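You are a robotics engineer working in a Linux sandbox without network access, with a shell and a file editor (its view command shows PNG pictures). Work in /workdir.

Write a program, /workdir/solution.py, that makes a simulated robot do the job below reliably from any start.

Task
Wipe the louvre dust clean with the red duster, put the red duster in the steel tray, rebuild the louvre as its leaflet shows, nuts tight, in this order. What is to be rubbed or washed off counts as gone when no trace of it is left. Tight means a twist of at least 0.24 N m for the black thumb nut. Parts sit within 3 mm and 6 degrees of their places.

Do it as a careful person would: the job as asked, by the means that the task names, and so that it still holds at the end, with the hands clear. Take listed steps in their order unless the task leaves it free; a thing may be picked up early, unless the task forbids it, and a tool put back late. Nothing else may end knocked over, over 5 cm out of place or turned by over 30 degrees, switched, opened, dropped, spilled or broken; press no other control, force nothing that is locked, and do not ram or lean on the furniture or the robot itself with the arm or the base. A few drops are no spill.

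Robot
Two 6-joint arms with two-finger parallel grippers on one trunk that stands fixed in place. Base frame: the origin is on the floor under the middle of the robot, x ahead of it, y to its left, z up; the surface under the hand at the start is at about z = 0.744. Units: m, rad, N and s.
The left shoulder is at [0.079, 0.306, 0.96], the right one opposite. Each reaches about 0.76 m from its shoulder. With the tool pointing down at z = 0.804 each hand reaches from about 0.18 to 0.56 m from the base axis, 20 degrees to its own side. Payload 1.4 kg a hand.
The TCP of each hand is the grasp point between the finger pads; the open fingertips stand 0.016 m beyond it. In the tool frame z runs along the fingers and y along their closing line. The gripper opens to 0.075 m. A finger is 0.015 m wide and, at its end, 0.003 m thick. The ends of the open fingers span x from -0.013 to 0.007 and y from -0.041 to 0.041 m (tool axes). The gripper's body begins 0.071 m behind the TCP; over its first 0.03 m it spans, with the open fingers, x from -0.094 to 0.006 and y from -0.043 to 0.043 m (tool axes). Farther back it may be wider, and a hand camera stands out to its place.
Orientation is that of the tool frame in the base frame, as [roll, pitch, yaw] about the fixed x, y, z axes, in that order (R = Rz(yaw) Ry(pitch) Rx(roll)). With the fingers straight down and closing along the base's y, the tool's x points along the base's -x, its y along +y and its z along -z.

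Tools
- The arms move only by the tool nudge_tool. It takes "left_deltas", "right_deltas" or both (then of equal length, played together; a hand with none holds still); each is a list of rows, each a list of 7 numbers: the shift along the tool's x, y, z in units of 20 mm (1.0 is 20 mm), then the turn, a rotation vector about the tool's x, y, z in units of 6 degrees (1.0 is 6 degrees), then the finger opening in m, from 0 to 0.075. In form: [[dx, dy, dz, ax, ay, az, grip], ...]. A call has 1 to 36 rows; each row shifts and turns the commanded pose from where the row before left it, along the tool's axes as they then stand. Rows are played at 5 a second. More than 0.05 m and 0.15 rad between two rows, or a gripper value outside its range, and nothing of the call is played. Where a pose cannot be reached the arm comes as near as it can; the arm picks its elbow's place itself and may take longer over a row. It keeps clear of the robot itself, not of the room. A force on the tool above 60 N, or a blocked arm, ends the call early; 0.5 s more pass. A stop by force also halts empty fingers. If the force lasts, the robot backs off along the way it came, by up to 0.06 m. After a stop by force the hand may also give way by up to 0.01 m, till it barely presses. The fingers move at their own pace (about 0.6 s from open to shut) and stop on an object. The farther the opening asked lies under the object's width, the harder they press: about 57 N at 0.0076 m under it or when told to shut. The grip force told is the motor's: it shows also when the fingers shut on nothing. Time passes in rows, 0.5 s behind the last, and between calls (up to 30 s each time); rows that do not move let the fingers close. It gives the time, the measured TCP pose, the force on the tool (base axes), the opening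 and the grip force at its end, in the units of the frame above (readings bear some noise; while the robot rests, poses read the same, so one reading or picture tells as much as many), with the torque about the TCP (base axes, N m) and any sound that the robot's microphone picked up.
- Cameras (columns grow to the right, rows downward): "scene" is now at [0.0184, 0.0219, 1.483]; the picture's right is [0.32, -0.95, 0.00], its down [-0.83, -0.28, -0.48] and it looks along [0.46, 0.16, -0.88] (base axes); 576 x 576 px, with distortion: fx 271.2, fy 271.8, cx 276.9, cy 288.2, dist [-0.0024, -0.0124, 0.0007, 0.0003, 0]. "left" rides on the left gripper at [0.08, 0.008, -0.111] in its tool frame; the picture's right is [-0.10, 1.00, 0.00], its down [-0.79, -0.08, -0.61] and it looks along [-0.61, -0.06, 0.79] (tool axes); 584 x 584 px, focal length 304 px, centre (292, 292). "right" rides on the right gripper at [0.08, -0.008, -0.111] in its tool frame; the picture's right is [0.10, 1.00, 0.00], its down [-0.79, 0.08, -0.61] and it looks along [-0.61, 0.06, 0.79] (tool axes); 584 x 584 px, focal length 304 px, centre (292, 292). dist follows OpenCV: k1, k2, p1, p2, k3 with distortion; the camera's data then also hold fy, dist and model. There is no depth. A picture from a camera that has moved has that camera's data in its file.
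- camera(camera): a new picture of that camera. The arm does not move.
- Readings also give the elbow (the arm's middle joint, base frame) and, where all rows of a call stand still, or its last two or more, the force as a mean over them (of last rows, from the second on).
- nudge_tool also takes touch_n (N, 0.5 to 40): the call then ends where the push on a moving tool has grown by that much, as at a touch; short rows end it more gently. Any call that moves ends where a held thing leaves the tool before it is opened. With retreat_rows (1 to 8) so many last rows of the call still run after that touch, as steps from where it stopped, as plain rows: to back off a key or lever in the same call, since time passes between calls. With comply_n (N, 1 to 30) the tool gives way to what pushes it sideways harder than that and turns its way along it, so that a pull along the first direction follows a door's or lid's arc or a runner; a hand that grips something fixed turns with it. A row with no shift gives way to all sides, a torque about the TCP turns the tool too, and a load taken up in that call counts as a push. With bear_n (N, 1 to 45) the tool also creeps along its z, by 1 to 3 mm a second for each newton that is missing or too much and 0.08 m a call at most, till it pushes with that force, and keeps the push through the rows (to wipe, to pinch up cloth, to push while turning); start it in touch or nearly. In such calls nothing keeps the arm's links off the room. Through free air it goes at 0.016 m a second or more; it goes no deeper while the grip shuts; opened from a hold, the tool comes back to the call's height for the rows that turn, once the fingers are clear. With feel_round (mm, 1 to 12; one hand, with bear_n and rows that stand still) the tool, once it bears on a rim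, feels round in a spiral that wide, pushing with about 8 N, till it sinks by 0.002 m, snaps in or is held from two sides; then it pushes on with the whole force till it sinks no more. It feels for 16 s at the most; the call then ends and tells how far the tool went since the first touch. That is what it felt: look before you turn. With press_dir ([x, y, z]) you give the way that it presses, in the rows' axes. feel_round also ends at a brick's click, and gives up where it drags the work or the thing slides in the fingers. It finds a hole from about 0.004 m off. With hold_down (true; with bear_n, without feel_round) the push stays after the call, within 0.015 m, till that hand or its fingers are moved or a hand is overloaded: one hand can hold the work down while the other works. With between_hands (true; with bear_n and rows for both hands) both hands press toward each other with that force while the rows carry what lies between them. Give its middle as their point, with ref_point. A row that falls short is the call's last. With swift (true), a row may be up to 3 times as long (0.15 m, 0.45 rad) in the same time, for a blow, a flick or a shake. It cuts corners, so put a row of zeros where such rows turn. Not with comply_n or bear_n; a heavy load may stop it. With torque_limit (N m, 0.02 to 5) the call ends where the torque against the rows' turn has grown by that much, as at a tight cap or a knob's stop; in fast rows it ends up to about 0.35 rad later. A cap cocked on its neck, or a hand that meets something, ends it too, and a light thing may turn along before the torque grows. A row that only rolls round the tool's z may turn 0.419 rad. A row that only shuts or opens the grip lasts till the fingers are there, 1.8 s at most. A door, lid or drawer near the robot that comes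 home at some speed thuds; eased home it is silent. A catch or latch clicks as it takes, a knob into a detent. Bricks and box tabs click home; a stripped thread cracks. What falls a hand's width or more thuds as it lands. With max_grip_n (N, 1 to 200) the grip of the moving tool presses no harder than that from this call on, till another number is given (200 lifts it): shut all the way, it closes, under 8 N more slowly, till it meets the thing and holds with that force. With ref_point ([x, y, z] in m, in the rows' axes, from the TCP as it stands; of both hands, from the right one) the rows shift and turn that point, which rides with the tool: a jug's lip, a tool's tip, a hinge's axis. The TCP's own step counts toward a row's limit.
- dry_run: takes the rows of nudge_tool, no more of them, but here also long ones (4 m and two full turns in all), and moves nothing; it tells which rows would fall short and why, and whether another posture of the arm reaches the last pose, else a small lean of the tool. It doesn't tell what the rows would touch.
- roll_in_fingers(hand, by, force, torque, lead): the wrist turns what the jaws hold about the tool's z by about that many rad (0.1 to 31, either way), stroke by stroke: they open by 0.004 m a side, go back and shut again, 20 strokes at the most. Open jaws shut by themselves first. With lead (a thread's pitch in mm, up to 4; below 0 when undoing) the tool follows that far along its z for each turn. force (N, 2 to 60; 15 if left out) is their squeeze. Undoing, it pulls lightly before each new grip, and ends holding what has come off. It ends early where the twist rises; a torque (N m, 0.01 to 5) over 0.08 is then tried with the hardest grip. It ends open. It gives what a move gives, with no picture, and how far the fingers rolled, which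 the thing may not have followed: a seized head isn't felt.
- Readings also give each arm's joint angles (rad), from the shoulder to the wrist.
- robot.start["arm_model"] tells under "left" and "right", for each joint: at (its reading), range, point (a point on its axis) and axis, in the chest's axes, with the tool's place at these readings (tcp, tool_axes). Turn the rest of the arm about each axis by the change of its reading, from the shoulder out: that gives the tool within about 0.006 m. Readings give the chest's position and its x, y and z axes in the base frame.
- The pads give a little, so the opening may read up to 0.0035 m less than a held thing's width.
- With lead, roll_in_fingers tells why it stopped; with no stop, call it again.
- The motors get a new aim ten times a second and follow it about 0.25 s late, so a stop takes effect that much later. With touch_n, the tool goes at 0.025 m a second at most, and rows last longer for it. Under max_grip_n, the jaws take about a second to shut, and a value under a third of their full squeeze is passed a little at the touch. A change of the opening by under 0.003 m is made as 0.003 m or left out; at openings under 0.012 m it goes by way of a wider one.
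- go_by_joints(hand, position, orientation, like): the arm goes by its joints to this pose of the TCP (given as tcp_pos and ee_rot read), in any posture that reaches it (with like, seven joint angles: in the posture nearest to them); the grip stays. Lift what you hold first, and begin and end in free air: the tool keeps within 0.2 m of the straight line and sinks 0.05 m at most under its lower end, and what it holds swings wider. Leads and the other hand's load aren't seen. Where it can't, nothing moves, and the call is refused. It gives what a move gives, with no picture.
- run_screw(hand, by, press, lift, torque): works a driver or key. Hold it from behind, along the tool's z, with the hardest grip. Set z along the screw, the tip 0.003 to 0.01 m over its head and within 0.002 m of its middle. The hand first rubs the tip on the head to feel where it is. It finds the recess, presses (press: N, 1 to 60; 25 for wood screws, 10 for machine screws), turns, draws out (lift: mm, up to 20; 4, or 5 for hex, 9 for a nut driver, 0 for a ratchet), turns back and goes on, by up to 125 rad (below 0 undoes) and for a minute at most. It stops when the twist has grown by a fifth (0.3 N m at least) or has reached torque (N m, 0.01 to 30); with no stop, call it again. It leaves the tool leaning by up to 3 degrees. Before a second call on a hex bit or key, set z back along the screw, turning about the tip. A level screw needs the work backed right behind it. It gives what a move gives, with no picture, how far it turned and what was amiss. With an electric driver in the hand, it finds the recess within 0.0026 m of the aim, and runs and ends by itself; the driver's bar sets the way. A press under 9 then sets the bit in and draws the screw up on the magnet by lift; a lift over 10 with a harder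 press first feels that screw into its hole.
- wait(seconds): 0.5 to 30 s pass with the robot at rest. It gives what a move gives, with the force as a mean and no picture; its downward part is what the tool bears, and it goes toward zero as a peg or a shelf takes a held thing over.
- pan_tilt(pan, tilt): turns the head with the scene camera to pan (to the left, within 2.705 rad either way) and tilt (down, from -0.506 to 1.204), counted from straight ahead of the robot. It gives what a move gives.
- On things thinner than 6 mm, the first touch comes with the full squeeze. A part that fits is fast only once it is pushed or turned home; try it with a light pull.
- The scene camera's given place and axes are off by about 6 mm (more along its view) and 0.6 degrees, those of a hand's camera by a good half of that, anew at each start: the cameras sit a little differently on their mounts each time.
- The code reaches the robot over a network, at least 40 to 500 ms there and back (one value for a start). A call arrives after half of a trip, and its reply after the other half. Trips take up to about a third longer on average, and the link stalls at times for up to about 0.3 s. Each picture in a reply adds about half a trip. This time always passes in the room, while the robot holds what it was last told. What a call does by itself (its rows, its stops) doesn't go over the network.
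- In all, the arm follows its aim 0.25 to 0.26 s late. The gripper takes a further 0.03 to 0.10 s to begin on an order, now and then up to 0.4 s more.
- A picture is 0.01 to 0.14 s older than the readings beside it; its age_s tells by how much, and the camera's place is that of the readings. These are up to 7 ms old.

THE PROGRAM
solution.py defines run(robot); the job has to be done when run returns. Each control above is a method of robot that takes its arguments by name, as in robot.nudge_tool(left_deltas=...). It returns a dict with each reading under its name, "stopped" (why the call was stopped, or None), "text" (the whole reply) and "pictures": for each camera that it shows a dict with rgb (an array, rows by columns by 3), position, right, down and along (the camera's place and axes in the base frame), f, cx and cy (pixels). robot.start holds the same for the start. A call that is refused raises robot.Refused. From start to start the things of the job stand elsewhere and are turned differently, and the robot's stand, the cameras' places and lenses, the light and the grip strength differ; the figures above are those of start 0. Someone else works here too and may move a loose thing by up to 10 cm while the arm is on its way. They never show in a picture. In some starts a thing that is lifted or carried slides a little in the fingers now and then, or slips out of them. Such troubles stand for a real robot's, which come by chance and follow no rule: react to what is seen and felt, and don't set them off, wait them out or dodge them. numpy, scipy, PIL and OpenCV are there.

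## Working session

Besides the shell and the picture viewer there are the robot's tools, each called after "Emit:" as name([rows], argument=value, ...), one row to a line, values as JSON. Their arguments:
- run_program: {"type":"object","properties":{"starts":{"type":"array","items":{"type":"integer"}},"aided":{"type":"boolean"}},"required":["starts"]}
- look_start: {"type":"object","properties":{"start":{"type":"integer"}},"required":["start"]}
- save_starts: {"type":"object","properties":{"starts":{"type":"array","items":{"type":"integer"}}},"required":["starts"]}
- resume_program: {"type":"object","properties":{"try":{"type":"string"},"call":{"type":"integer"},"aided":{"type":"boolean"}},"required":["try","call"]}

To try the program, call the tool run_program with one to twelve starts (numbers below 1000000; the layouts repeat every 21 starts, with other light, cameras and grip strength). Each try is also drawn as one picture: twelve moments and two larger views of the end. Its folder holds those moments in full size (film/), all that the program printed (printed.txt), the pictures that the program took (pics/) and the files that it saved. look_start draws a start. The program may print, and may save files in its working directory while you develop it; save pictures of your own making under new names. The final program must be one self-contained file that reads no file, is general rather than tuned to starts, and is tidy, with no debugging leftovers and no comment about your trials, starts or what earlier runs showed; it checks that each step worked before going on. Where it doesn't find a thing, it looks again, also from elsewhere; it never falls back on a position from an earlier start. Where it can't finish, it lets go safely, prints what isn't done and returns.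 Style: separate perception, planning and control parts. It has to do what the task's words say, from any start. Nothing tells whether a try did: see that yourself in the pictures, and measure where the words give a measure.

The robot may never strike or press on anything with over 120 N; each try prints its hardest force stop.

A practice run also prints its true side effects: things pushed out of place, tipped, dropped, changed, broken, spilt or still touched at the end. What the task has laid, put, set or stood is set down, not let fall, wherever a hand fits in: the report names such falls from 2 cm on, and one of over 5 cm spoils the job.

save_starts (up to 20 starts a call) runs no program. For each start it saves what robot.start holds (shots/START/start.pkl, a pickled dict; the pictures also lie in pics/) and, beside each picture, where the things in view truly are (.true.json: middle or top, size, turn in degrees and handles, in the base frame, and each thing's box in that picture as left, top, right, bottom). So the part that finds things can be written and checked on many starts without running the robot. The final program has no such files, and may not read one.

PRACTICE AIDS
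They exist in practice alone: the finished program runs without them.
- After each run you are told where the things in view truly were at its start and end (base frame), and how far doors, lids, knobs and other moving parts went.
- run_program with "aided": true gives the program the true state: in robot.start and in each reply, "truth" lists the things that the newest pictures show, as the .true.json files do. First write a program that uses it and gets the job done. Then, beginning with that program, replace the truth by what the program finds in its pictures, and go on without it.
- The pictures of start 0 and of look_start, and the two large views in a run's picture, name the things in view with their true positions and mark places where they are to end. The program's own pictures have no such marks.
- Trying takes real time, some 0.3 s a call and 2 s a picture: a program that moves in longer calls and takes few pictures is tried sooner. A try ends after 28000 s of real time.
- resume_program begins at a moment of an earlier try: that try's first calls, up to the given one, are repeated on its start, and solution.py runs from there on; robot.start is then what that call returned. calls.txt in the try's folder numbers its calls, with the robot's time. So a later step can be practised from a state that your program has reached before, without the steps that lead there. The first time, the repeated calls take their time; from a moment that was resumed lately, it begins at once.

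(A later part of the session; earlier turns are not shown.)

```bash
cd /workdir && grep -h "^\[[0-9]*\] drag" runs/022*/log.txt runs/023*/log.txt | cut -c1-150; sed -n '/^def tool_axes/,/^$/p' src/10_geometry.py; cd dev; cat > t23.py <<'EOF'
from dv import *
for run,n in (('020_start13',622),('020_start12',791)):
    j=state(run,n);room=j.room
    for nut in room.all_of(NUT):
        for arm in j.workplace.arms:
            c=arm.calibration;root=place_of(c.root);m=place_of(nut.place);r=norm((m-root)[:2])
            if r>0.8: continue
            print(run,arm.name,(m*1000).round(),'r',round(r,3),'root',(root*1000).round())
            h=heading_to(c,m)
            for lean in (45,50,55,60,65,70):
                rs,turns,spins=grid(np.arange(.6,.8,.002),span(30,5)*DEG,np.array([-110,-100,-90,-80,-70,70,80,90,100,110])*DEG)
                P=np.c_[root[0]+rs*np.cos(h),root[1]+rs*np.sin(h),0*rs+TABLE+0.008]
                T=on_fingertips(P,tool_axes(h+turns,lean*DEG)@rot_about(2,spins))
                ok=c.kinematics.slack(c.rough_joints(T))>0.03
                out=[]
                for s in (70,90,110):
                    k=np.flatnonzero(ok&np.isclose(np.abs(spins),s*DEG))
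                    if len(k): i=k[rs[k].argmax()];out.append(f'spin {spins[i]/DEG:.0f} turn {turns[i]/DEG:.0f} r {rs[i]:.3f} body {(apply(T[i],Box.between(-0.094,0.006,-0.043,0.043,-0.101,-0.071).corners())[:,2].min()-TABLE)*1000:.0f} cam {(apply(T[i],Hand.CAMERA.corners())[:,2].min()-TABLE)*1000:.0f}')
                print('  lean',lean,' | '.join(out))
EOF
python t23.py | head -60
```

```text
[670] drag left -3.19 [247.4 368.7 -17.5] yaw -60.9 tilt 0.0 roll 48.0 [-0.03 -0.02 -0.  ]
[682] drag left -3.53 [229.7 350.1 -16.5] yaw 104.2 tilt 0.0 roll -44.0 [-0.03 -0.01 -0.  ]
[622] drag left -2.99 [149.8 582.2 -19.3] yaw 1.3 tilt 31.7 roll 31.7 [-0.03 -0.02 -0.  ]
[696] drag left -3.3 [193.9 170.1 -18.8] yaw 60.2 tilt 0.0 roll -52.0 [-0.03  0.02 -0.  ]
[663] drag right -3.58 [267.6  46.6 -15.5] yaw -49.7 tilt 0.0 roll 40.0 [-0.03 -0.02 -0.  ]
[715] drag left -3.19 [247.2 367.6 -16.5] yaw -61.0 tilt 0.0 roll 48.0 [-0.03 -0.02 -0.  ]
def tool_axes(yaw, tilt=0.0, roll=0.0):
    """Fingers down and the camera looking along yaw; tilt swings the fingertips that way, roll aside."""
    return rot_about(2, yaw) @ rot_about(0, roll) @ rot_about(1, -np.asarray(tilt)) @ np.diag([-1.0, 1.0, -1.0])

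020_start13 left [379. 242. -22.] r 0.732 root [-343.  359.  184.]
  lean 45 spin 70 turn -20 r 0.694 body 41 cam 52 | spin 90 turn -20 r 0.704 body 41 cam 74 | spin 110 turn -10 r 0.714 body 20 cam 99
  lean 50 spin 70 turn -15 r 0.710 body 33 cam 41 | spin 90 turn -20 r 0.718 body 32 cam 65 | spin 110 turn -10 r 0.726 body 10 cam 92
  lean 55 spin 70 turn -20 r 0.722 body 24 cam 30 | spin 90 turn -15 r 0.730 body 24 cam 56 | spin 110 turn -10 r 0.736 body -0 cam 85
  lean 60 spin 70 turn -15 r 0.734 body 16 cam 19 | spin 90 turn -15 r 0.740 body 15 cam 47 | spin 110 turn -10 r 0.744 body -10 cam 77
  lean 65 spin 70 turn -15 r 0.742 body 7 cam 8 | spin 90 turn -15 r 0.746 body 7 cam 37 | spin 110 turn -10 r 0.748 body -20 cam 68
  lean 70 spin 70 turn -15 r 0.748 body -1 cam -3 | spin 90 turn -15 r 0.750 body -2 cam 27 | spin 110 turn -15 r 0.750 body -30 cam 57
020_start13 right [379. 242. -22.] r 0.796 root [-257. -235.  186.]
  lean 45 spin 70 turn -20 r 0.710 body 41 cam 52 | spin 90 turn -20 r 0.720 body 41 cam 74 | spin -110 turn 10 r 0.728 body 20 cam 99
  lean 50 spin 70 turn -20 r 0.724 body 33 cam 41 | spin 90 turn -20 r 0.734 body 32 cam 65 | spin -110 turn 10 r 0.742 body 10 cam 92
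  lean 55 spin 70 turn -15 r 0.738 body 24 cam 30 | spin 90 turn -15 r 0.746 body 24 cam 56 | spin -110 turn 10 r 0.752 body -0 cam 85
  lean 60 spin 70 turn -20 r 0.748 body 16 cam 19 | spin 90 turn -20 r 0.754 body 15 cam 47 | spin 110 turn -10 r 0.758 body -10 cam 77
  lean 65 spin 70 turn -15 r 0.758 body 7 cam 8 | spin 90 turn -15 r 0.762 body 7 cam 37 | spin 110 turn -10 r 0.764 body -20 cam 68
  lean 70 spin 70 turn -20 r 0.762 body -1 cam -3 | spin 90 turn -15 r 0.766 body -2 cam 27 | spin 110 turn -10 r 0.766 body -30 cam 57
020_start12 left [105. 526. -23.] r 0.502 root [-348.  312.  181.]
  lean 45 spin 70 turn -20 r 0.698 body 41 cam 52 | spin 90 turn -20 r 0.708 body 41 cam 74 | spin 110 turn -15 r 0.716 body 20 cam 99
  lean 50 spin 70 turn -20 r 0.712 body 33 cam 41 | spin 90 turn -15 r 0.722 body 32 cam 65 | spin 110 turn -15 r 0.728 body 10 cam 92
  lean 55 spin 70 turn -15 r 0.726 body 24 cam 30 | spin 90 turn -20 r 0.732 body 24 cam 56 | spin 110 turn -15 r 0.738 body -0 cam 85
  lean 60 spin 70 turn -20 r 0.736 body 16 cam 19 | spin 90 turn -15 r 0.742 body 15 cam 47 | spin 110 turn -15 r 0.746 body -10 cam 77
  lean 65 spin 70 turn -20 r 0.744 body 7 cam 8 | spin 90 turn -20 r 0.748 body 7 cam 37 | spin 110 turn -20 r 0.750 body -20 cam 68
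  lean 70 spin 70 turn -15 r 0.750 body -1 cam -3 | spin 90 turn -15 r 0.752 body -2 cam 27 | spin 110 turn -15 r 0.752 body -30 cam 57
020_start12 left [257. 273. -23.] r 0.606 root [-348.  312.  181.]
  lean 45 spin 70 turn -15 r 0.692 body 41 cam 52 | spin 90 turn -20 r 0.702 body 41 cam 74 | spin 110 turn -15 r 0.710 body 20 cam 99
  lean 50 spin 70 turn -20 r 0.706 body 33 cam 41 | spin 90 turn -15 r 0.716 body 32 cam 65 | spin 110 turn -15 r 0.722 body 10 cam 92
  lean 55 spin 70 turn -15 r 0.720 body 24 cam 30 | spin 90 turn -20 r 0.726 body 24 cam 56 | spin 110 turn -15 r 0.732 body -0 cam 85
  lean 60 spin 70 turn -15 r 0.730 body 16 cam 19 | spin 90 turn -15 r 0.736 body 15 cam 47 | spin 110 turn -15 r 0.740 body -10 cam 77
  lean 65 spin 70 turn -15 r 0.738 body 7 cam 8 | spin 90 turn -15 r 0.742 body 7 cam 37 | spin 110 turn -15 r 0.744 body -20 cam 68
  lean 70 spin 70 turn -15 r 0.744 body -1 cam -3 | spin 90 turn -15 r 0.746 body -2 cam 27 | spin 110 turn -15 r 0.746 body -30 cam 57
020_start12 left [157. 296. -23.] r 0.506 root [-348.  312.  181.]
  lean 45 spin 70 turn -20 r 0.692 body 41 cam 52 | spin 90 turn -20 r 0.702 body 41 cam 74 | spin 110 turn -15 r 0.710 body 20 cam 99
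  lean 50 spin 70 turn -20 r 0.706 body 33 cam 41 | spin 90 turn -15 r 0.716 body 32 cam 65 | spin 110 turn -15 r 0.722 body 10 cam 92
  lean 55 spin 70 turn -15 r 0.720 body 24 cam 30 | spin 90 turn -20 r 0.726 body 24 cam 56 | spin 110 turn -15 r 0.732 body -0 cam 85
  lean 60 spin 70 turn -15 r 0.730 body 16 cam 19 | spin 90 turn -15 r 0.736 body 15 cam 47 | spin 110 turn -15 r 0.740 body -10 cam 77
  lean 65 spin 70 turn -20 r 0.738 body 7 cam 8 | spin 90 turn -20 r 0.742 body 7 cam 37 | spin 110 turn -20 r 0.744 body -20 cam 68
  lean 70 spin 70 turn -15 r 0.744 body -1 cam -3 | spin 90 turn -15 r 0.746 body -2 cam 27 | spin 110 turn -15 r 0.746 body -30 cam 57
```

```bash
cd /workdir && ./lg 020_start12 0 30 | cut -c1-200; cd dev; cat > t24.py <<'EOF'
"""all nuts' true first places per layout, with radii"""
from dv import *
seen={}
for dname in sorted(glob.glob('/workdir/runs/02[023]*')):
    run=dname.split('/')[-1];L=int(run.split('start')[1])%21
    d=pickle.load(open(dname+'/data.pkl','rb'));B=d['base']
    roots=apply(B,[[0.06,0.3,0.96],[0.06,-0.3,0.96]]);out=[]
    for t in d['truth']:
        if 'nut' in t['name'] or 'duster' in t['name'] and not any(o[0]=='d' for o in out):
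            p=apply(B,[t['centre']])[0];r=norm((p-roots)[:,:2]).min()
            if p[2]<-0.01 and (r>0.6 or 'duster' in t['name']) and not any(norm(p-o[1])<0.07 and o[0]=='n' for o in out): out.append((t['name'].split()[-1][0],p,r))
    seen.setdefault(L,[]).append(run[4:]+' '+' '.join(f'{k}({p[0]*1000:.0f},{p[1]*1000:.0f}){r:.2f}' for k,p,r in out if r>0.56))
    if L in(12,13): print(L,roots[:,:2]*1000)
for L in sorted(seen): print(L,' | '.join(seen[L]))
EOF
python t24.py
```

```text
0 == finding the louvre and its parts t 0.0 real 0
5 stock duster(197-248) tray(-4-476) strip(56407) strip(59466) vane(14318) vane(10292) vane(3267) vane(-2242) vane(-6216) vane(-37-291) vane(-40-265) vane(-42-239) vane(-39-318) bar(23480) nut(-2953) 
5 == wiping the dust off t 10.0 real 28
5 pinch right 2.34 [162.2 -274.2 -20.2] yaw 32.5 tilt 40.0 roll 0.0 [197.4 -248.3 -1 0] |[-4.7 1 9.9] 1.0
21 fingers 0.0 42.9
24 TROUBLE the fingers did not get the duster
26 stock duster(196-248) [1 1 2 9 1 4]
26 pinch left inf [196 -248 -16] yaw -90.8 tilt -0.0 roll 0.0 [196.4 -247.7 -1 0]
26 TROUBLE no hand can get at the duster
27 stock duster(196-248) [1 1 2 9 1 4]
27 pinch left inf [196 -248 -16] yaw -90.8 tilt -0.0 roll 0.0 [195.9 -247.7 -1 0]
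27 TROUBLE no hand can get at the duster
28 stock duster(196-248) [1 1 2 9 1 4]
28 pinch left inf [196 -248 -16] yaw -90.8 tilt -0.0 roll 0.0 [195.9 -247.7 -1 0]
28 TROUBLE no hand can get at the duster
28 == finish t 56.1 real 74
28 SKIPPED wiping the dust off
28 == putting the duster in the tray t 56.1 real 74
29 stock duster(196-248) [1 1 2 9 1 4]
29 pinch left inf [196 -248 -16] yaw -90.8 tilt -0.0 roll 0.0 [196.2 -248 -1 0]
29 TROUBLE no hand can get at the duster
30 stock duster(196-248) [1 1 2 9 1 4]
30 pinch left inf [196 -248 -16] yaw -90.8 tilt -0.0 roll 0.0 [195.9 -247.7 -1 0]
30 TROUBLE no hand can get at the duster
12 [[-348.23  311.57]
 [-462.69 -277.4 ]]
13 [[-343.28  359.07]
 [-257.3  -234.73]]
0 start42 
1 start1 d(224,-275)0.66 | start43 d(241,-275)0.66
2 start2 n(113,515)0.66 | start44 n(114,498)0.65
3 start3 n(191,299)0.61 n(248,374)0.69 | start24 n(179,278)0.60 n(232,350)0.68 | start45 n(186,288)0.60 n(240,358)0.68
4 start4 n(133,580)0.65 | start25 n(140,579)0.65
5 start5  | start26 
6 start6 n(254,37)0.64 | start27 n(260,36)0.64
7 start7  | start28 
8 start8 n(212,194)0.61 | start50 n(223,193)0.61
9 start9 d(248,-341)0.63 | start30 d(262,-346)0.63 | start51 d(237,-333)0.62
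10 start10  | start31  | start52 
11 start53 d(212,-262)0.59
12 start12 d(203,-248)0.67
13 start13 
14 start14 d(207,-255)0.58 | start56 d(198,-271)0.58 n(-32,534)0.63
15 start15  | start57 
16 start16 
17 start17 n(225,272)0.60
18 start18 d(241,-312)0.56 | start60 d(229,-291)0.56
19 start61 d(228,-259)0.59
```

View /workdir/shots/12/pics/000_scene.png

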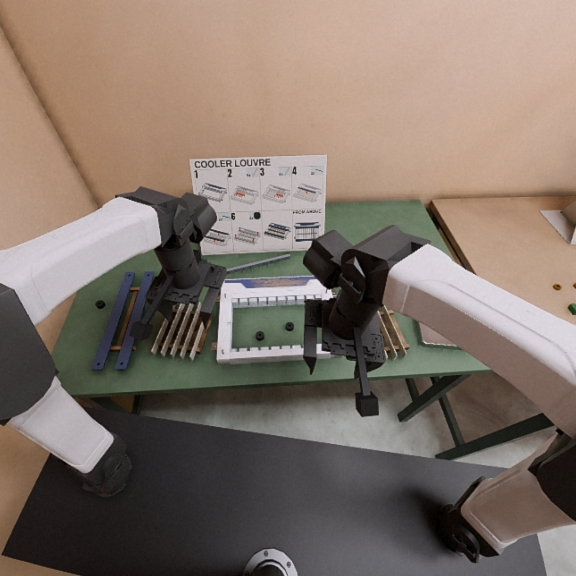

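```bash
cd /workdir/dev && cat t15.py; cat > t25.py <<'EOF'
from dv import *
ims=[]
for run,n,crop in (('020_start12',5,(60,110,480,370)),('020_start13',5,(100,110,520,370))):
    d=data(run);r=min(d['pics'],key=lambda r:abs(r['n']-n));p=getpic(run,r);x0,y0,x1,y1=crop
    ims.append(canvas(p,2)[2*y0:2*y1,2*x0:2*x1])
Image.fromarray(np.vstack(ims)).save('../v/a.png')
EOF
python t25.py
```

```text
from dv import *
P={p.name:p for p in (VANE,BAR,STRIP,NUT)};ims=[];A=sys.argv;x0,y0,x1,y1=eval(A[1]);sc=float(A[2])
for run,ns in zip(A[4::2],A[5::2]):
    for r in data(run)['pics']:
      if r['n'] in eval(f'[{ns}]'):
        p=getpic(run,r);o=canvas(p,sc)
        for name,T,m,s in r['fits'][-1:]:
            W=apply(T,P[name].outline(apply(inv(T),[p.eye])[0])[0]);dots(o,p,W[p.shows(W)],(255,0,0),sc,10)
        ims.append(label(o[int(y0*sc):int(y1*sc),int(x0*sc):int(x1*sc)].copy(),r['n']))
sheet(ims,'a',int(A[3]))
```

View /workdir/v/a.png

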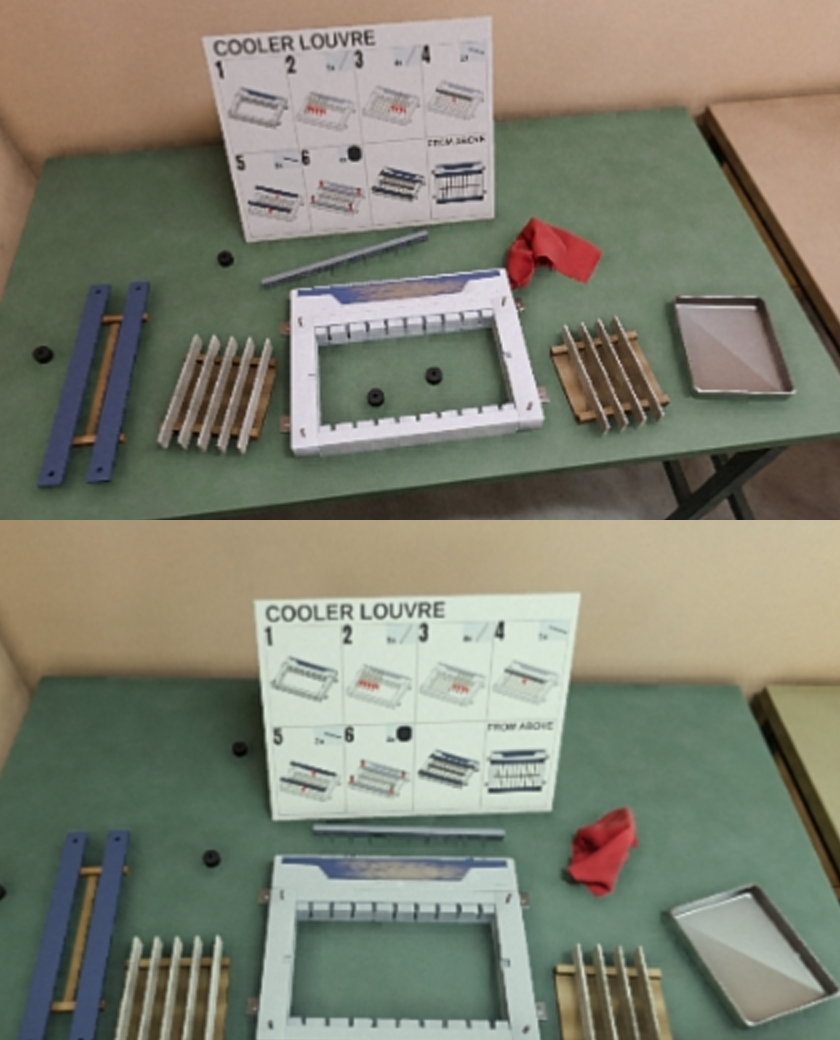

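```bash
cd /workdir && python - <<'EOF'
import sys; sys.path.insert(0,'dev')
from ed import *
cut('65','class Drag:',None,'''class Drag:
    """How an arm can hook its shut fingers behind a nut, or into the duster, and draw it to where it is handy."""

    def __init__(self, room, arm, thing, is_handy):
        self.arm, self.thing, self.cost = arm, thing, np.inf
        height, room_needed = (0.009, 0.015) if thing.part is NUT else (0.001, 0.05)
        middle = np.r_[place_of(thing.place)[:2], TABLE + height]
        turns, leans, spins, beyonds = grid(span(90, 15) * DEG, np.arange(0, 66, 4) * DEG, span(90, 45) * DEG, np.array([26, 20, 15, 10, 4, -2]) * MM)
        yaws = heading_to(arm.calibration, middle) + turns
        inward, axes = -rot_about(2, yaws)[:, :, 0], tool_axes(yaws, leans) @ rot_about(2, spins)
        tools = on_fingertips(middle - inward * beyonds[:, None], axes) @ pose([0.002, 0, 0])
        costs = hand_costs(room, arm.calibration, tools, 0, [thing], hover=0.02)
        costs += leans ** 2 + 0.5 * turns ** 2 + 2 * np.cos(spins) ** 2 - 400 * beyonds
        options = []
        for turn, length in itertools.product(np.unique(turns), (0.035, 0.06, 0.09, 0.13, 0.17)):
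            way = length * inward[turns == turn][0]
            best = np.flatnonzero((turns == turn) & np.isfinite(costs))
            gaps = room.distance((middle + np.outer(np.linspace(0, 1, 12), way))[:, None], room.blocks([thing]))
            if len(best) and gaps.min() >= min(gaps[0] - 0.001, room_needed) and gaps[-1] > room_needed + 0.003:
                ends = costs[best] + hand_costs(room, arm.calibration, shifted(tools[best], way * min(1, 0.07 / length)), 0, [thing], hover=0.02)
                options.append((ends.min() + 10 * length, tools[best[ends.argmin()]], way))
        for cost, tool, way in sorted(options, key=lambda option: option[0]):
            if np.isfinite(cost) and is_handy(thing.moved(0.8 * way)):
                self.cost, self.tool, self.way = cost, tool, way * min(1, 0.07 / norm(way))
                break
''')
sub('50',("""    @property
    def on_frame(self):""","""    def moved(self, way):
        return Thing(self.part, shifted(self.place, way))

    @property
    def on_frame(self):"""),("""    def lies_in(self, tray):""","""    def moved(self, way):
        return Cloth(self.points + way, self.hem_distances)

    def lies_in(self, tray):"""))
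sub('65',("costs = hand_costs(room, arm.calibration, tools, self.OPENING, [cloth] + under)","costs = hand_costs(room, arm.calibration, tools, self.OPENING, room.all_of(DUSTER) + under)"))
sub('85',("""            plan = min((Drag(self.room, arm, nut, goals + places) for arm in arms for nut in things), key=lambda drag: drag.cost)
""","""            plan = best_drag(self.room, arms, things, lambda nut: best_grasp(self.room, arms, [nut], goals + places).cost < 4)
"""),("self.drag(plan)","plan.arm.drag(plan.tool, plan.way)\n                plan.thing.place = shifted(plan.thing.place, 0.8 * plan.way)"))
cut('85',"    def drag(self, plan):","    def pick(self, grasp):","")
open('/workdir/src/65_grasps.py','a').write('''

def best_drag(room, arms, things, is_handy):
    return min((Drag(room, arm, thing, is_handy) for arm in arms for thing in things), key=lambda drag: drag.cost)
''')
sub('70',("    def set_fingers(self","""    def drag(self, tool, way):
        \"\"\"Sets the shut fingertips down, draws them along and lifts them off.\"\"\"
        self.glide(raised(tool, 0.02), 0.0, step=0.008)
        self.settle(raised(tool, 0.02), 0.002)
        self.press(tool)
        self.press(shifted(tool, way), step=0.008)
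        self.glide(within_reach(self.calibration, shifted(tool, 0.9 * way + HOVER * UP)), step=0.008)

    def set_fingers(self"""))
cut('85',"    def pinches(self):","    def take(self, pinch):",'''    def pinches(self, cloth):
        return {arm: Pinch(self.room, arm, cloth) for arm in self.workplace.arms}

    def is_handy(self, cloth):
        return min(pinch.cost for pinch in self.pinches(cloth).values()) < 1.3

    def drawn_near(self):
        """Finds the duster, and draws it nearer if a hand could at best pinch its hem."""
        for drags_left in (2, 1, 0):
            self.workplace.find({DUSTER: 1})
            cloths = self.room.all_of(DUSTER)
            if not cloths:
                raise Trouble("the duster is not to be found")
            drag = drags_left and not self.is_handy(cloths[0]) and best_drag(self.room, self.workplace.arms, cloths, self.is_handy)
            if not drag or np.isinf(drag.cost):
                return cloths[0]
            self.come_over(drag.arm, drag.tool, drag.thing)
            drag.arm.drag(drag.tool, drag.way)
            self.room.things.remove(drag.thing)

    def come_over(self, arm, tool, cloth):
        self.workplace.use(arm)
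        self.workplace.travel(arm, within_reach(arm.calibration, raised(tool, 0.09)), grip=Hand.OPEN)
        red = self.workplace.picture(arm).share_of("red", cloth.points[norm(cloth.points - place_of(tool)) < 0.06])
        if red is not None and red < 0.65:
            self.room.things.remove(cloth)
            raise Trouble("the duster is not where it was seen")

''')
cut('85',"""        self.workplace.use(arm)
        self.workplace.travel(arm, within_reach(arm.calibration, raised(pinch.tool""","        arm.glide(raised(pinch.tool, 0.05)","        self.come_over(arm, pinch.tool, cloth)\n")
sub('85',("pinches = self.pinches()","pinches = self.pinches(self.drawn_near())"))
sub('dev/job.py',("before(Fitter,'drag',lambda s,g:LOG('drag',g.arm.name,round(g.cost,2),TL(g.tool),g.way))","""before(Arm,'drag',lambda a,T,w:LOG('drag',a.name,TL(T),w*1000))
def _far(j):
    j.workplace.find({NUT:1});n=max(j.room.all_of(NUT),key=lambda n:min(norm(place_of(n.place)-place_of(a.calibration.root)) for a in j.workplace.arms));j.fitter.take([n],[pose([*STUDS[0],0.019])]);j.fitter.put_aside()
Job.far=_far"""))
EOF
cd dev; cat > t26.py <<'EOF'
from dv import *
for run,n in (('020_start12',5),('020_start1',None),('023_start43',5),('020_start9',None),('023_start51',17),('023_start53',19)):
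    n=n or sorted(int(f.split('state')[1][:-4]) for f in glob.glob(f'/workdir/runs/{run}/state*'))[1]
    j=state(run,n);c=j.room.all_of(DUSTER)[0];t0=time.time();d=best_drag(j.room,j.workplace.arms,[c],j.wiper.is_handy)
    print(run,[round(p.cost,1) for p in j.wiper.pinches(c).values()],round(d.cost,1),np.isfinite(d.cost) and (d.arm.name,(apply(d.tool,[[0,0,.018]])[0]-place_of(c.place))*1000,round(np.arccos(-d.tool[2,2])/DEG),d.way*1000),round(time.time()-t0))
j=state('020_start13',622);t0=time.time();d,_=j.fitter.plan(j.room.all_of(NUT),[j.steps[0][-1]]);c=d.thing
print(d.arm.name,(apply(d.tool,[[0,0,.018]])[0]-place_of(c.place))*1000,round(np.arccos(-d.tool[2,2])/DEG),d.way*1000,round(time.time()-t0))
EOF
python t26.py
```

```text
Traceback (most recent call last):
  File "/workdir/dev/t26.py", line 4, in <module>
    j=state(run,n);c=j.room.all_of(DUSTER)[0];t0=time.time();d=best_drag(j.room,j.workplace.arms,[c],j.wiper.is_handy)
                                                               ~~~~~~~~~^^^^^^^^^^^^^^^^^^^^^^^^^^^^^^^^^^^^^^^^^^^^^^
  File "/workdir/dev/lib.py", line 1424, in best_drag
    return min((Drag(room, arm, thing, is_handy) for arm in arms for thing in things), key=lambda drag: drag.cost)
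  File "/workdir/dev/lib.py", line 1424, in <genexpr>
    return min((Drag(room, arm, thing, is_handy) for arm in arms for thing in things), key=lambda drag: drag.cost)
                ~~~~^^^^^^^^^^^^^^^^^^^^^^^^^^^^
  File "/workdir/dev/lib.py", line 1413, in __init__
    gaps = room.distance((middle + np.outer(np.linspace(0, 1, 12), way))[:, None], room.blocks([thing]))
                                                                                   ~~~~~~~~~~~^^^^^^^^^
  File "/workdir/dev/lib.py", line 1101, in blocks
    return self.tall_blocks(without) + self.low_blocks(without)
                                       ~~~~~~~~~~~~~~~^^^^^^^^^
  File "/workdir/dev/lib.py", line 1105, in low_blocks
    return FRAME_BLOCKS + STUD_BLOCKS + FRAME_FEET + loose + [box for _, box in self.bare_stands] + [box for thing in self.things for box in thing.stand]
                                                                                ^^^^^^^^^^^^^^^^
AttributeError: 'Room' object has no attribute 'bare_stands'
```

```bash
cd /workdir/dev && echo "Room.bare_stands=[];Fitter.misgrasps=Fitter.misfits=0;Job.at_seat=None" > compat.py && echo "exec(open('/workdir/dev/compat.py').read())" >> dv.py && echo "exec(open('/workdir/dev/compat.py').read())" >> log.py && python t26.py
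```

```text
020_start12 [np.float64(inf), np.float64(2.3)] -8.6 ('right', array([ 25.89,   3.14, -34.  ]), 40, array([-34.97,  -1.54,  -0.  ])) 1
020_start1 [np.float64(1.0), np.float64(inf)] -8.8 ('left', array([ 16.85, -19.9 , -34.  ]), 44, array([-24.6,  24.9,  -0. ])) 1
023_start43 [np.float64(1.1), np.float64(inf)] -8.9 ('left', array([ 25.54,  -5.25, -34.  ]), 40, array([-33.64,   9.66,  -0.  ])) 2
020_start9 [np.float64(0.8), np.float64(0.8)] -9.0 ('left', array([ 25.35,  -6.13, -34.  ]), 36, array([-33.29,  10.81,  -0.  ])) 3
023_start51 [np.float64(0.8), np.float64(1.0)] -8.9 ('left', array([ 15.91, -20.66, -34.  ]), 40, array([-23.42,  26.01,  -0.  ])) 3
023_start53 [np.float64(0.8), np.float64(0.5)] -9.2 ('right', array([ 25.41,   5.87, -34.  ]), 28, array([-33.4 , -10.47,  -0.  ])) 4
left [-2.29 -1.66 -4.5 ] 60 [-69.11  11.15  -0.  ] 3
```

```bash
cd /workdir && python dev/build.py log.py job.py "GOON=1" "STEPS=lambda s:s[:3]+[('far nut','far')]"
```

```text
(no output)
```

Emit:
run_program(starts=[12,13,33,34,55], aided=true)

```text
start 12: the program ran to its end; ended at 244 s after 106 calls; force stops 0; side effects: none; picture: runs/024_start12/film.png
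truly, at the start (base frame, m): red duster middle [0.709, -0.143, 0.751], its own corners [[0.623, -0.098, 0.769], [0.692, -0.176, 0.74], [0.661, -0.212, 0.736], [0.731, -0.139, 0.736]], 27% lying open; louvre dust middle [0.599, 0.078, 0.772], turned -79.0 degrees; steel tray top [0.547, -0.408, 0.739], turned -88.0 degrees; washed vane middle [0.419, 0.366, 0.756], turned -91.0 degrees; washed vane middle [0.419, 0.34, 0.756], turned -91.0 degrees; washed vane middle [0.419, 0.314, 0.756], turned -91.0 degrees; washed vane middle [0.418, 0.288, 0.756], turned -91.0 degrees; washed vane middle [0.418, 0.262, 0.756], turned -91.0 degrees; washed vane middle [0.474, -0.19, 0.756], turned -73.0 degrees; washed vane middle [0.482, -0.215, 0.756], turned -73.0 degrees; washed vane middle [0.489, -0.24, 0.756], turned -73.0 degrees; washed vane middle [0.496, -0.265, 0.756], turned -73.0 degrees; tie bar middle [0.681, 0.174, 0.743], turned 116.0 degrees; trim strip middle [0.434, 0.521, 0.75], turned 9.0 degrees; trim strip middle [0.444, 0.462, 0.75], turned 9.0 degrees; black thumb nut middle [0.472, 0.02, 0.741], turned 100.0 degrees
truly, at the end (base frame, m): red duster middle [0.565, -0.432, 0.757], its own corners [[0.57, -0.365, 0.753], [0.535, -0.406, 0.773], [0.5, -0.405, 0.746], [0.509, -0.419, 0.772]], 21% lying open; steel tray top [0.547, -0.408, 0.739], turned -88.0 degrees; washed vane middle [0.419, 0.366, 0.756], turned -91.0 degrees; washed vane middle [0.419, 0.34, 0.756], turned -91.0 degrees; washed vane middle [0.419, 0.314, 0.756], turned -91.0 degrees; washed vane middle [0.418, 0.288, 0.756], turned -91.0 degrees; washed vane middle [0.418, 0.262, 0.756], turned -91.0 degrees; washed vane middle [0.474, -0.19, 0.756], turned -74.0 degrees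; washed vane middle [0.482, -0.215, 0.756], turned -73.0 degrees; washed vane middle [0.489, -0.24, 0.756], turned -73.0 degrees; washed vane middle [0.496, -0.265, 0.756], turned -73.0 degrees; tie bar middle [0.681, 0.174, 0.743], turned 116.0 degrees; trim strip middle [0.434, 0.521, 0.75], turned 9.0 degrees; trim strip middle [0.444, 0.462, 0.75], turned 9.0 degrees; black thumb nut middle [0.472, 0.02, 0.741], turned 100.0 degrees; black thumb nut middle [0.47, 0.59, 0.741], turned -45.0 degrees

start 13: the program ran to its end; ended at 185 s after 85 calls; force stops 0; side effects: none; picture: runs/024_start13/film.png
truly, at the start (base frame, m): red duster middle [0.49, -0.432, 0.762], its own corners [[0.479, -0.394, 0.741], [0.42, -0.403, 0.746], [0.492, -0.489, 0.746], [0.521, -0.402, 0.748]], 22% lying open; louvre dust middle [0.479, -0.126, 0.777], turned -99.0 degrees; washed vane middle [0.343, 0.228, 0.761], turned -96.0 degrees; washed vane middle [0.34, 0.202, 0.761], turned -96.0 degrees; washed vane middle [0.337, 0.176, 0.761], turned -96.0 degrees; washed vane middle [0.334, 0.151, 0.761], turned -96.0 degrees; washed vane middle [0.331, 0.125, 0.761], turned -96.0 degrees; washed vane middle [0.26, -0.325, 0.761], turned -101.0 degrees; washed vane middle [0.255, -0.35, 0.761], turned -101.0 degrees; washed vane middle [0.251, -0.376, 0.761], turned -101.0 degrees; washed vane middle [0.246, -0.401, 0.761], turned -101.0 degrees; tie bar middle [0.561, -0.162, 0.749], turned -99.0 degrees; trim strip middle [0.456, 0.33, 0.756], turned -5.0 degrees; trim strip middle [0.451, 0.27, 0.756], turned -5.0 degrees; black thumb nut middle [0.537, 0.423, 0.747], turned -156.0 degrees; black thumb nut middle [0.554, 0.126, 0.747], turned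 164.0 degrees
truly, at the end (base frame, m): red duster middle [0.319, -0.566, 0.763], its own corners [[0.315, -0.53, 0.746], [0.271, -0.503, 0.749], [0.3, -0.619, 0.755], [0.347, -0.553, 0.749]], 20% lying open; steel tray top [0.308, -0.564, 0.745], turned -80.0 degrees; washed vane middle [0.343, 0.228, 0.761], turned -96.0 degrees; washed vane middle [0.34, 0.202, 0.761], turned -96.0 degrees; washed vane middle [0.337, 0.176, 0.761], turned -96.0 degrees; washed vane middle [0.334, 0.151, 0.761], turned -96.0 degrees; washed vane middle [0.331, 0.125, 0.761], turned -96.0 degrees; washed vane middle [0.26, -0.325, 0.761], turned -101.0 degrees; washed vane middle [0.255, -0.35, 0.761], turned -101.0 degrees; washed vane middle [0.251, -0.376, 0.761], turned -101.0 degrees; washed vane middle [0.246, -0.401, 0.761], turned -101.0 degrees; tie bar middle [0.561, -0.162, 0.749], turned -99.0 degrees; trim strip middle [0.456, 0.33, 0.756], turned -5.0 degrees; trim strip middle [0.451, 0.27, 0.756], turned -5.0 degrees; black thumb nut middle [0.537, 0.423, 0.747], turned -156.0 degrees; black thumb nut middle [0.459, 0.101, 0.747], turned 165.0 degrees

start 33: the program ran to its end; ended at 217 s after 106 calls; force stops 0; side effects: none; picture: runs/024_start33/film.png
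truly, at the start (base frame, m): red duster middle [0.709, -0.143, 0.751], its own corners [[0.623, -0.098, 0.769], [0.692, -0.176, 0.74], [0.661, -0.212, 0.736], [0.731, -0.139, 0.736]], 27% lying open; louvre dust middle [0.599, 0.078, 0.772], turned -79.0 degrees; steel tray top [0.547, -0.408, 0.739], turned -88.0 degrees; washed vane middle [0.419, 0.366, 0.756], turned -91.0 degrees; washed vane middle [0.419, 0.34, 0.756], turned -91.0 degrees; washed vane middle [0.419, 0.314, 0.756], turned -91.0 degrees; washed vane middle [0.418, 0.288, 0.756], turned -91.0 degrees; washed vane middle [0.418, 0.262, 0.756], turned -91.0 degrees; washed vane middle [0.474, -0.19, 0.756], turned -73.0 degrees; washed vane middle [0.482, -0.215, 0.756], turned -73.0 degrees; washed vane middle [0.489, -0.24, 0.756], turned -73.0 degrees; washed vane middle [0.496, -0.265, 0.756], turned -73.0 degrees; tie bar middle [0.681, 0.174, 0.743], turned 116.0 degrees; trim strip middle [0.434, 0.521, 0.75], turned 9.0 degrees; trim strip middle [0.444, 0.462, 0.75], turned 9.0 degrees; black thumb nut middle [0.472, 0.02, 0.741], turned 100.0 degrees
truly, at the end (base frame, m): red duster middle [0.553, -0.392, 0.754], its own corners [[0.481, -0.348, 0.74], [0.506, -0.436, 0.74], [0.528, -0.382, 0.74], [0.557, -0.356, 0.746]], 25% lying open; steel tray top [0.547, -0.406, 0.739], turned -87.0 degrees; washed vane middle [0.419, 0.366, 0.756], turned -91.0 degrees; washed vane middle [0.419, 0.34, 0.756], turned -91.0 degrees; washed vane middle [0.419, 0.314, 0.756], turned -91.0 degrees; washed vane middle [0.418, 0.288, 0.756], turned -91.0 degrees; washed vane middle [0.418, 0.262, 0.756], turned -91.0 degrees; washed vane middle [0.474, -0.19, 0.756], turned -73.0 degrees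; washed vane middle [0.482, -0.215, 0.756], turned -73.0 degrees; washed vane middle [0.489, -0.24, 0.756], turned -73.0 degrees; washed vane middle [0.496, -0.265, 0.756], turned -73.0 degrees; tie bar middle [0.681, 0.174, 0.743], turned 116.0 degrees; trim strip middle [0.434, 0.521, 0.75], turned 9.0 degrees; trim strip middle [0.444, 0.462, 0.75], turned 9.0 degrees; black thumb nut middle [0.472, 0.02, 0.741], turned 100.0 degrees; black thumb nut middle [0.47, 0.59, 0.741], turned -45.0 degrees

start 34: the program ran to its end; ended at 165 s after 80 calls; force stops 0; side effects: none; picture: runs/024_start34/film.png
truly, at the start (base frame, m): red duster middle [0.49, -0.432, 0.762], its own corners [[0.479, -0.394, 0.741], [0.42, -0.403, 0.746], [0.492, -0.489, 0.746], [0.521, -0.402, 0.748]], 22% lying open; louvre dust middle [0.479, -0.126, 0.777], turned -99.0 degrees; washed vane middle [0.343, 0.228, 0.761], turned -96.0 degrees; washed vane middle [0.34, 0.202, 0.761], turned -96.0 degrees; washed vane middle [0.337, 0.176, 0.761], turned -96.0 degrees; washed vane middle [0.334, 0.151, 0.761], turned -96.0 degrees; washed vane middle [0.331, 0.125, 0.761], turned -96.0 degrees; washed vane middle [0.26, -0.325, 0.761], turned -101.0 degrees; washed vane middle [0.255, -0.35, 0.761], turned -101.0 degrees; washed vane middle [0.251, -0.376, 0.761], turned -101.0 degrees; washed vane middle [0.246, -0.401, 0.761], turned -101.0 degrees; tie bar middle [0.561, -0.162, 0.749], turned -99.0 degrees; trim strip middle [0.456, 0.33, 0.756], turned -5.0 degrees; trim strip middle [0.451, 0.27, 0.756], turned -5.0 degrees; black thumb nut middle [0.537, 0.423, 0.747], turned -156.0 degrees; black thumb nut middle [0.554, 0.126, 0.747], turned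 164.0 degrees
truly, at the end (base frame, m): red duster middle [0.318, -0.566, 0.762], its own corners [[0.302, -0.504, 0.745], [0.254, -0.507, 0.752], [0.327, -0.621, 0.745], [0.346, -0.556, 0.747]], 20% lying open; steel tray top [0.308, -0.564, 0.745], turned -80.0 degrees; washed vane middle [0.343, 0.228, 0.761], turned -96.0 degrees; washed vane middle [0.34, 0.202, 0.761], turned -96.0 degrees; washed vane middle [0.337, 0.176, 0.761], turned -96.0 degrees; washed vane middle [0.334, 0.151, 0.761], turned -96.0 degrees; washed vane middle [0.331, 0.125, 0.761], turned -96.0 degrees; washed vane middle [0.26, -0.325, 0.761], turned -101.0 degrees; washed vane middle [0.255, -0.35, 0.761], turned -101.0 degrees; washed vane middle [0.251, -0.376, 0.761], turned -101.0 degrees; washed vane middle [0.246, -0.401, 0.761], turned -101.0 degrees; tie bar middle [0.561, -0.162, 0.749], turned -99.0 degrees; trim strip middle [0.456, 0.33, 0.756], turned -5.0 degrees; trim strip middle [0.451, 0.27, 0.756], turned -5.0 degrees; black thumb nut middle [0.537, 0.423, 0.747], turned -156.0 degrees; black thumb nut middle [0.535, 0.07, 0.747], turned 164.0 degrees

start 55: the program ran to its end; ended at 155 s after 80 calls; force stops 0; side effects: none; picture: runs/024_start55/film.png
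truly, at the start (base frame, m): red duster middle [0.49, -0.432, 0.762], its own corners [[0.479, -0.394, 0.741], [0.42, -0.403, 0.746], [0.492, -0.488, 0.746], [0.521, -0.402, 0.748]], 22% lying open; louvre dust middle [0.479, -0.126, 0.777], turned -99.0 degrees; steel tray top [0.308, -0.564, 0.745], turned -80.0 degrees; washed vane middle [0.343, 0.228, 0.761], turned -96.0 degrees; washed vane middle [0.34, 0.202, 0.761], turned -96.0 degrees; washed vane middle [0.337, 0.176, 0.761], turned -96.0 degrees; washed vane middle [0.334, 0.151, 0.761], turned -96.0 degrees; washed vane middle [0.331, 0.125, 0.761], turned -96.0 degrees; washed vane middle [0.26, -0.325, 0.761], turned -101.0 degrees; washed vane middle [0.255, -0.35, 0.761], turned -101.0 degrees; washed vane middle [0.251, -0.376, 0.761], turned -101.0 degrees; washed vane middle [0.246, -0.401, 0.761], turned -101.0 degrees; tie bar middle [0.561, -0.162, 0.749], turned -99.0 degrees; trim strip middle [0.456, 0.33, 0.756], turned -5.0 degrees; trim strip middle [0.451, 0.27, 0.756], turned -5.0 degrees; black thumb nut middle [0.537, 0.423, 0.747], turned -156.0 degrees
truly, at the end (base frame, m): red duster middle [0.316, -0.564, 0.764], its own corners [[0.299, -0.509, 0.745], [0.259, -0.505, 0.749], [0.321, -0.611, 0.746], [0.342, -0.553, 0.748]], 18% lying open; steel tray top [0.308, -0.564, 0.745], turned -80.0 degrees; washed vane middle [0.343, 0.228, 0.761], turned -96.0 degrees; washed vane middle [0.34, 0.202, 0.761], turned -96.0 degrees; washed vane middle [0.337, 0.176, 0.761], turned -96.0 degrees; washed vane middle [0.334, 0.151, 0.761], turned -96.0 degrees; washed vane middle [0.331, 0.125, 0.761], turned -96.0 degrees; washed vane middle [0.26, -0.325, 0.761], turned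 -101.0 degrees; washed vane middle [0.255, -0.35, 0.761], turned -101.0 degrees; washed vane middle [0.251, -0.376, 0.761], turned -101.0 degrees; washed vane middle [0.246, -0.401, 0.761], turned -101.0 degrees; tie bar middle [0.561, -0.162, 0.749], turned -99.0 degrees; trim strip middle [0.456, 0.33, 0.756], turned -5.0 degrees; trim strip middle [0.451, 0.27, 0.756], turned -5.0 degrees; black thumb nut middle [0.537, 0.423, 0.747], turned -156.0 degrees; black thumb nut middle [0.457, 0.102, 0.747], turned 164.0 degrees
```

```bash
cd /workdir && for s in 12 33 13 34 55; do echo "-- $s"; grep -hE "drag|pinch|TROUBLE|stock|dust left|in tray|grasp|Error|CHECK" runs/024_start$s/log.txt | sed -E 's/ +/ /g; s/(vane|strip)\([-0-9,]*\) //g' | cut -c1-120 | tail -n +3; done
```

```text
-- 12
[5] === CHECKPOINT wiping the dust off t 9.9 real 19
[18] drag right [ 211.4 -246.2 -21.2] yaw -87.5 tilt 0.0 roll 40.0 [-34.97 -1.52 -0. ]
[28] stock duster(152,-248) [1, 1, 2, 9, 1, 4]
[28] pinch right 0.82 [ 130.5 -252.5 -18.7] yaw 2.7 tilt 32.0 roll 0.0 [ 151.8 -248.2 -1. 0. ]
[52] dust left True
[68] dust left False
[68] === CHECKPOINT putting the duster in the tray t 171.0 real 426
[77] stock duster(-1,-497) tray(-4,-472) [1, 1, 2, 9, 1, 4]
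[77] in tray True (np.float64(1.0), array([ 6.98, -24.53]))
[77] === CHECKPOINT far nut t 190.2 real 463
[90] stock nut(264,274) [1, 1, 2, 9, 1, 4]
[90] grasp left 0.6 [257.3 273.8 -16.3] yaw 0.0 tilt 35.0 roll 0.0 -> [ 81.7 151.9 24.5] yaw -30.0 tilt 35.0 roll 0.0
[104] === CHECKPOINT finish t 236.9 real 492
-- 33
[5] === CHECKPOINT wiping the dust off t 9.5 real 19
[18] drag right [ 208.9 -243.4 -23. ] yaw -73.8 tilt 0.0 roll 48.0 [-33.62 -9.75 -0. ]
[24] stock duster(151,-252) [1, 1, 2, 9, 1, 4]
[24] pinch right 1.04 [ 126.5 -264.2 -18.7] yaw 1.0 tilt 32.0 roll 0.0 [ 151.1 -251.8 -1. 0. ]
[48] dust left False
[48] === CHECKPOINT putting the duster in the tray t 110.5 real 243
[57] stock duster(39,-440) tray(-24,-464) [1, 1, 2, 9, 1, 4]
[57] in tray False (np.float64(0.64), array([ 34.77, -57.78]))
[57] TROUBLE the duster does not lie inside the tray
[57] pinch right 0.25 [ 34.2 -438. -17.1] yaw -19.3 tilt 20.0 roll 0.0 [ 38.9 -439.8 -1. 0. ]
[74] stock duster(-4,-456) tray(-4,-472) [1, 1, 2, 9, 1, 4]
[74] in tray True (np.float64(1.0), array([-3.1 , 15.71]))
[74] === CHECKPOINT far nut t 162.5 real 370
[87] stock nut(264,274) [1, 1, 2, 9, 1, 4]
[87] grasp left 0.65 [257.8 278.1 -16.9] yaw -30.0 tilt 40.0 roll 0.0 -> [ 81. 152.2 24.1] yaw -30.0 tilt 40.0 roll 0.0
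[104] === CHECKPOINT finish t 211.4 real 400
-- 13
[5] === CHECKPOINT wiping the dust off t 8.1 real 14
[5] pinch right 0.0 [ 188. -300. -16.] yaw -8.4 tilt -0.0 roll 0.0 [ 189.1 -300.6 -1. 0. ]
[39] dust left False
[39] === CHECKPOINT putting the duster in the tray t 86.1 real 303
[48] stock duster(48,-474) tray(36,-464) [1, 1, 2, 9, 1, 4]
[48] in tray True (np.float64(0.89), array([ 8.35, -13.51]))
[48] === CHECKPOINT far nut t 103.4 real 376
[61] stock nut(381,240) [1, 1, 2, 9, 1, 4]
[64] stock [1, 1, 2, 9, 1, 3]
[66] stock nut(385,242) [1, 1, 2, 9, 1, 4]
[66] TROUBLE no hand can get at the thumb nut
[69] stock nut(171,259) [1, 1, 2, 9, 1, 3]
[69] grasp left 0.09 [167.7 260.3 -16.6] yaw -15.0 tilt 15.0 roll 0.0 -> [ 84.6 150.2 25.1] yaw -30.0 tilt 15.0 roll 0.0
[83] === CHECKPOINT finish t 179.3 real 430
-- 34
[5] === CHECKPOINT wiping the dust off t 8.1 real 16
[5] pinch right 0.0 [ 188. -300. -16.] yaw -8.1 tilt -0.0 roll 0.0 [ 189.1 -300.5 -1. 0. ]
[39] dust left False
[39] === CHECKPOINT putting the duster in the tray t 84.1 real 299
[48] stock duster(47,-468) tray(36,-468) [1, 1, 2, 9, 1, 4]
[48] in tray True (np.float64(0.96), array([10.47, -4.28]))
[48] === CHECKPOINT far nut t 101.3 real 372
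[61] stock nut(386,253) [1, 1, 2, 9, 1, 4]
[61] TROUBLE no hand can get at the thumb nut
[65] stock nut(171,259) [1, 1, 2, 9, 1, 3]
[65] grasp left 0.09 [167.1 260.3 -17.1] yaw -15.0 tilt 20.0 roll 0.0 -> [ 83.8 150.6 25.1] yaw -30.0 tilt 20.0 roll 0.0
[78] === CHECKPOINT finish t 159.8 real 413
-- 55
[5] === CHECKPOINT wiping the dust off t 7.7 real 17
[5] pinch right 0.0 [ 188. -300. -16.] yaw -7.6 tilt -0.0 roll 0.0 [ 188.4 -300.5 -1. 0. ]
[39] dust left False
[39] === CHECKPOINT putting the duster in the tray t 78.9 real 307
[48] stock duster(44,-466) tray(32,-464) [1, 1, 2, 9, 1, 4]
[48] in tray True (np.float64(0.94), array([10.26, -5.63]))
[48] === CHECKPOINT far nut t 95.1 real 386
[61] stock nut(386,251) [1, 1, 2, 9, 1, 4]
[61] TROUBLE no hand can get at the thumb nut
[65] stock nut(170,259) [1, 1, 2, 9, 1, 3]
[65] grasp left 0.06 [167. 260.3 -17. ] yaw -15.0 tilt 15.0 roll 0.0 -> [ 84.6 150.2 25.1] yaw -30.0 tilt 15.0 roll 0.0
[78] === CHECKPOINT finish t 150.1 real 424
```

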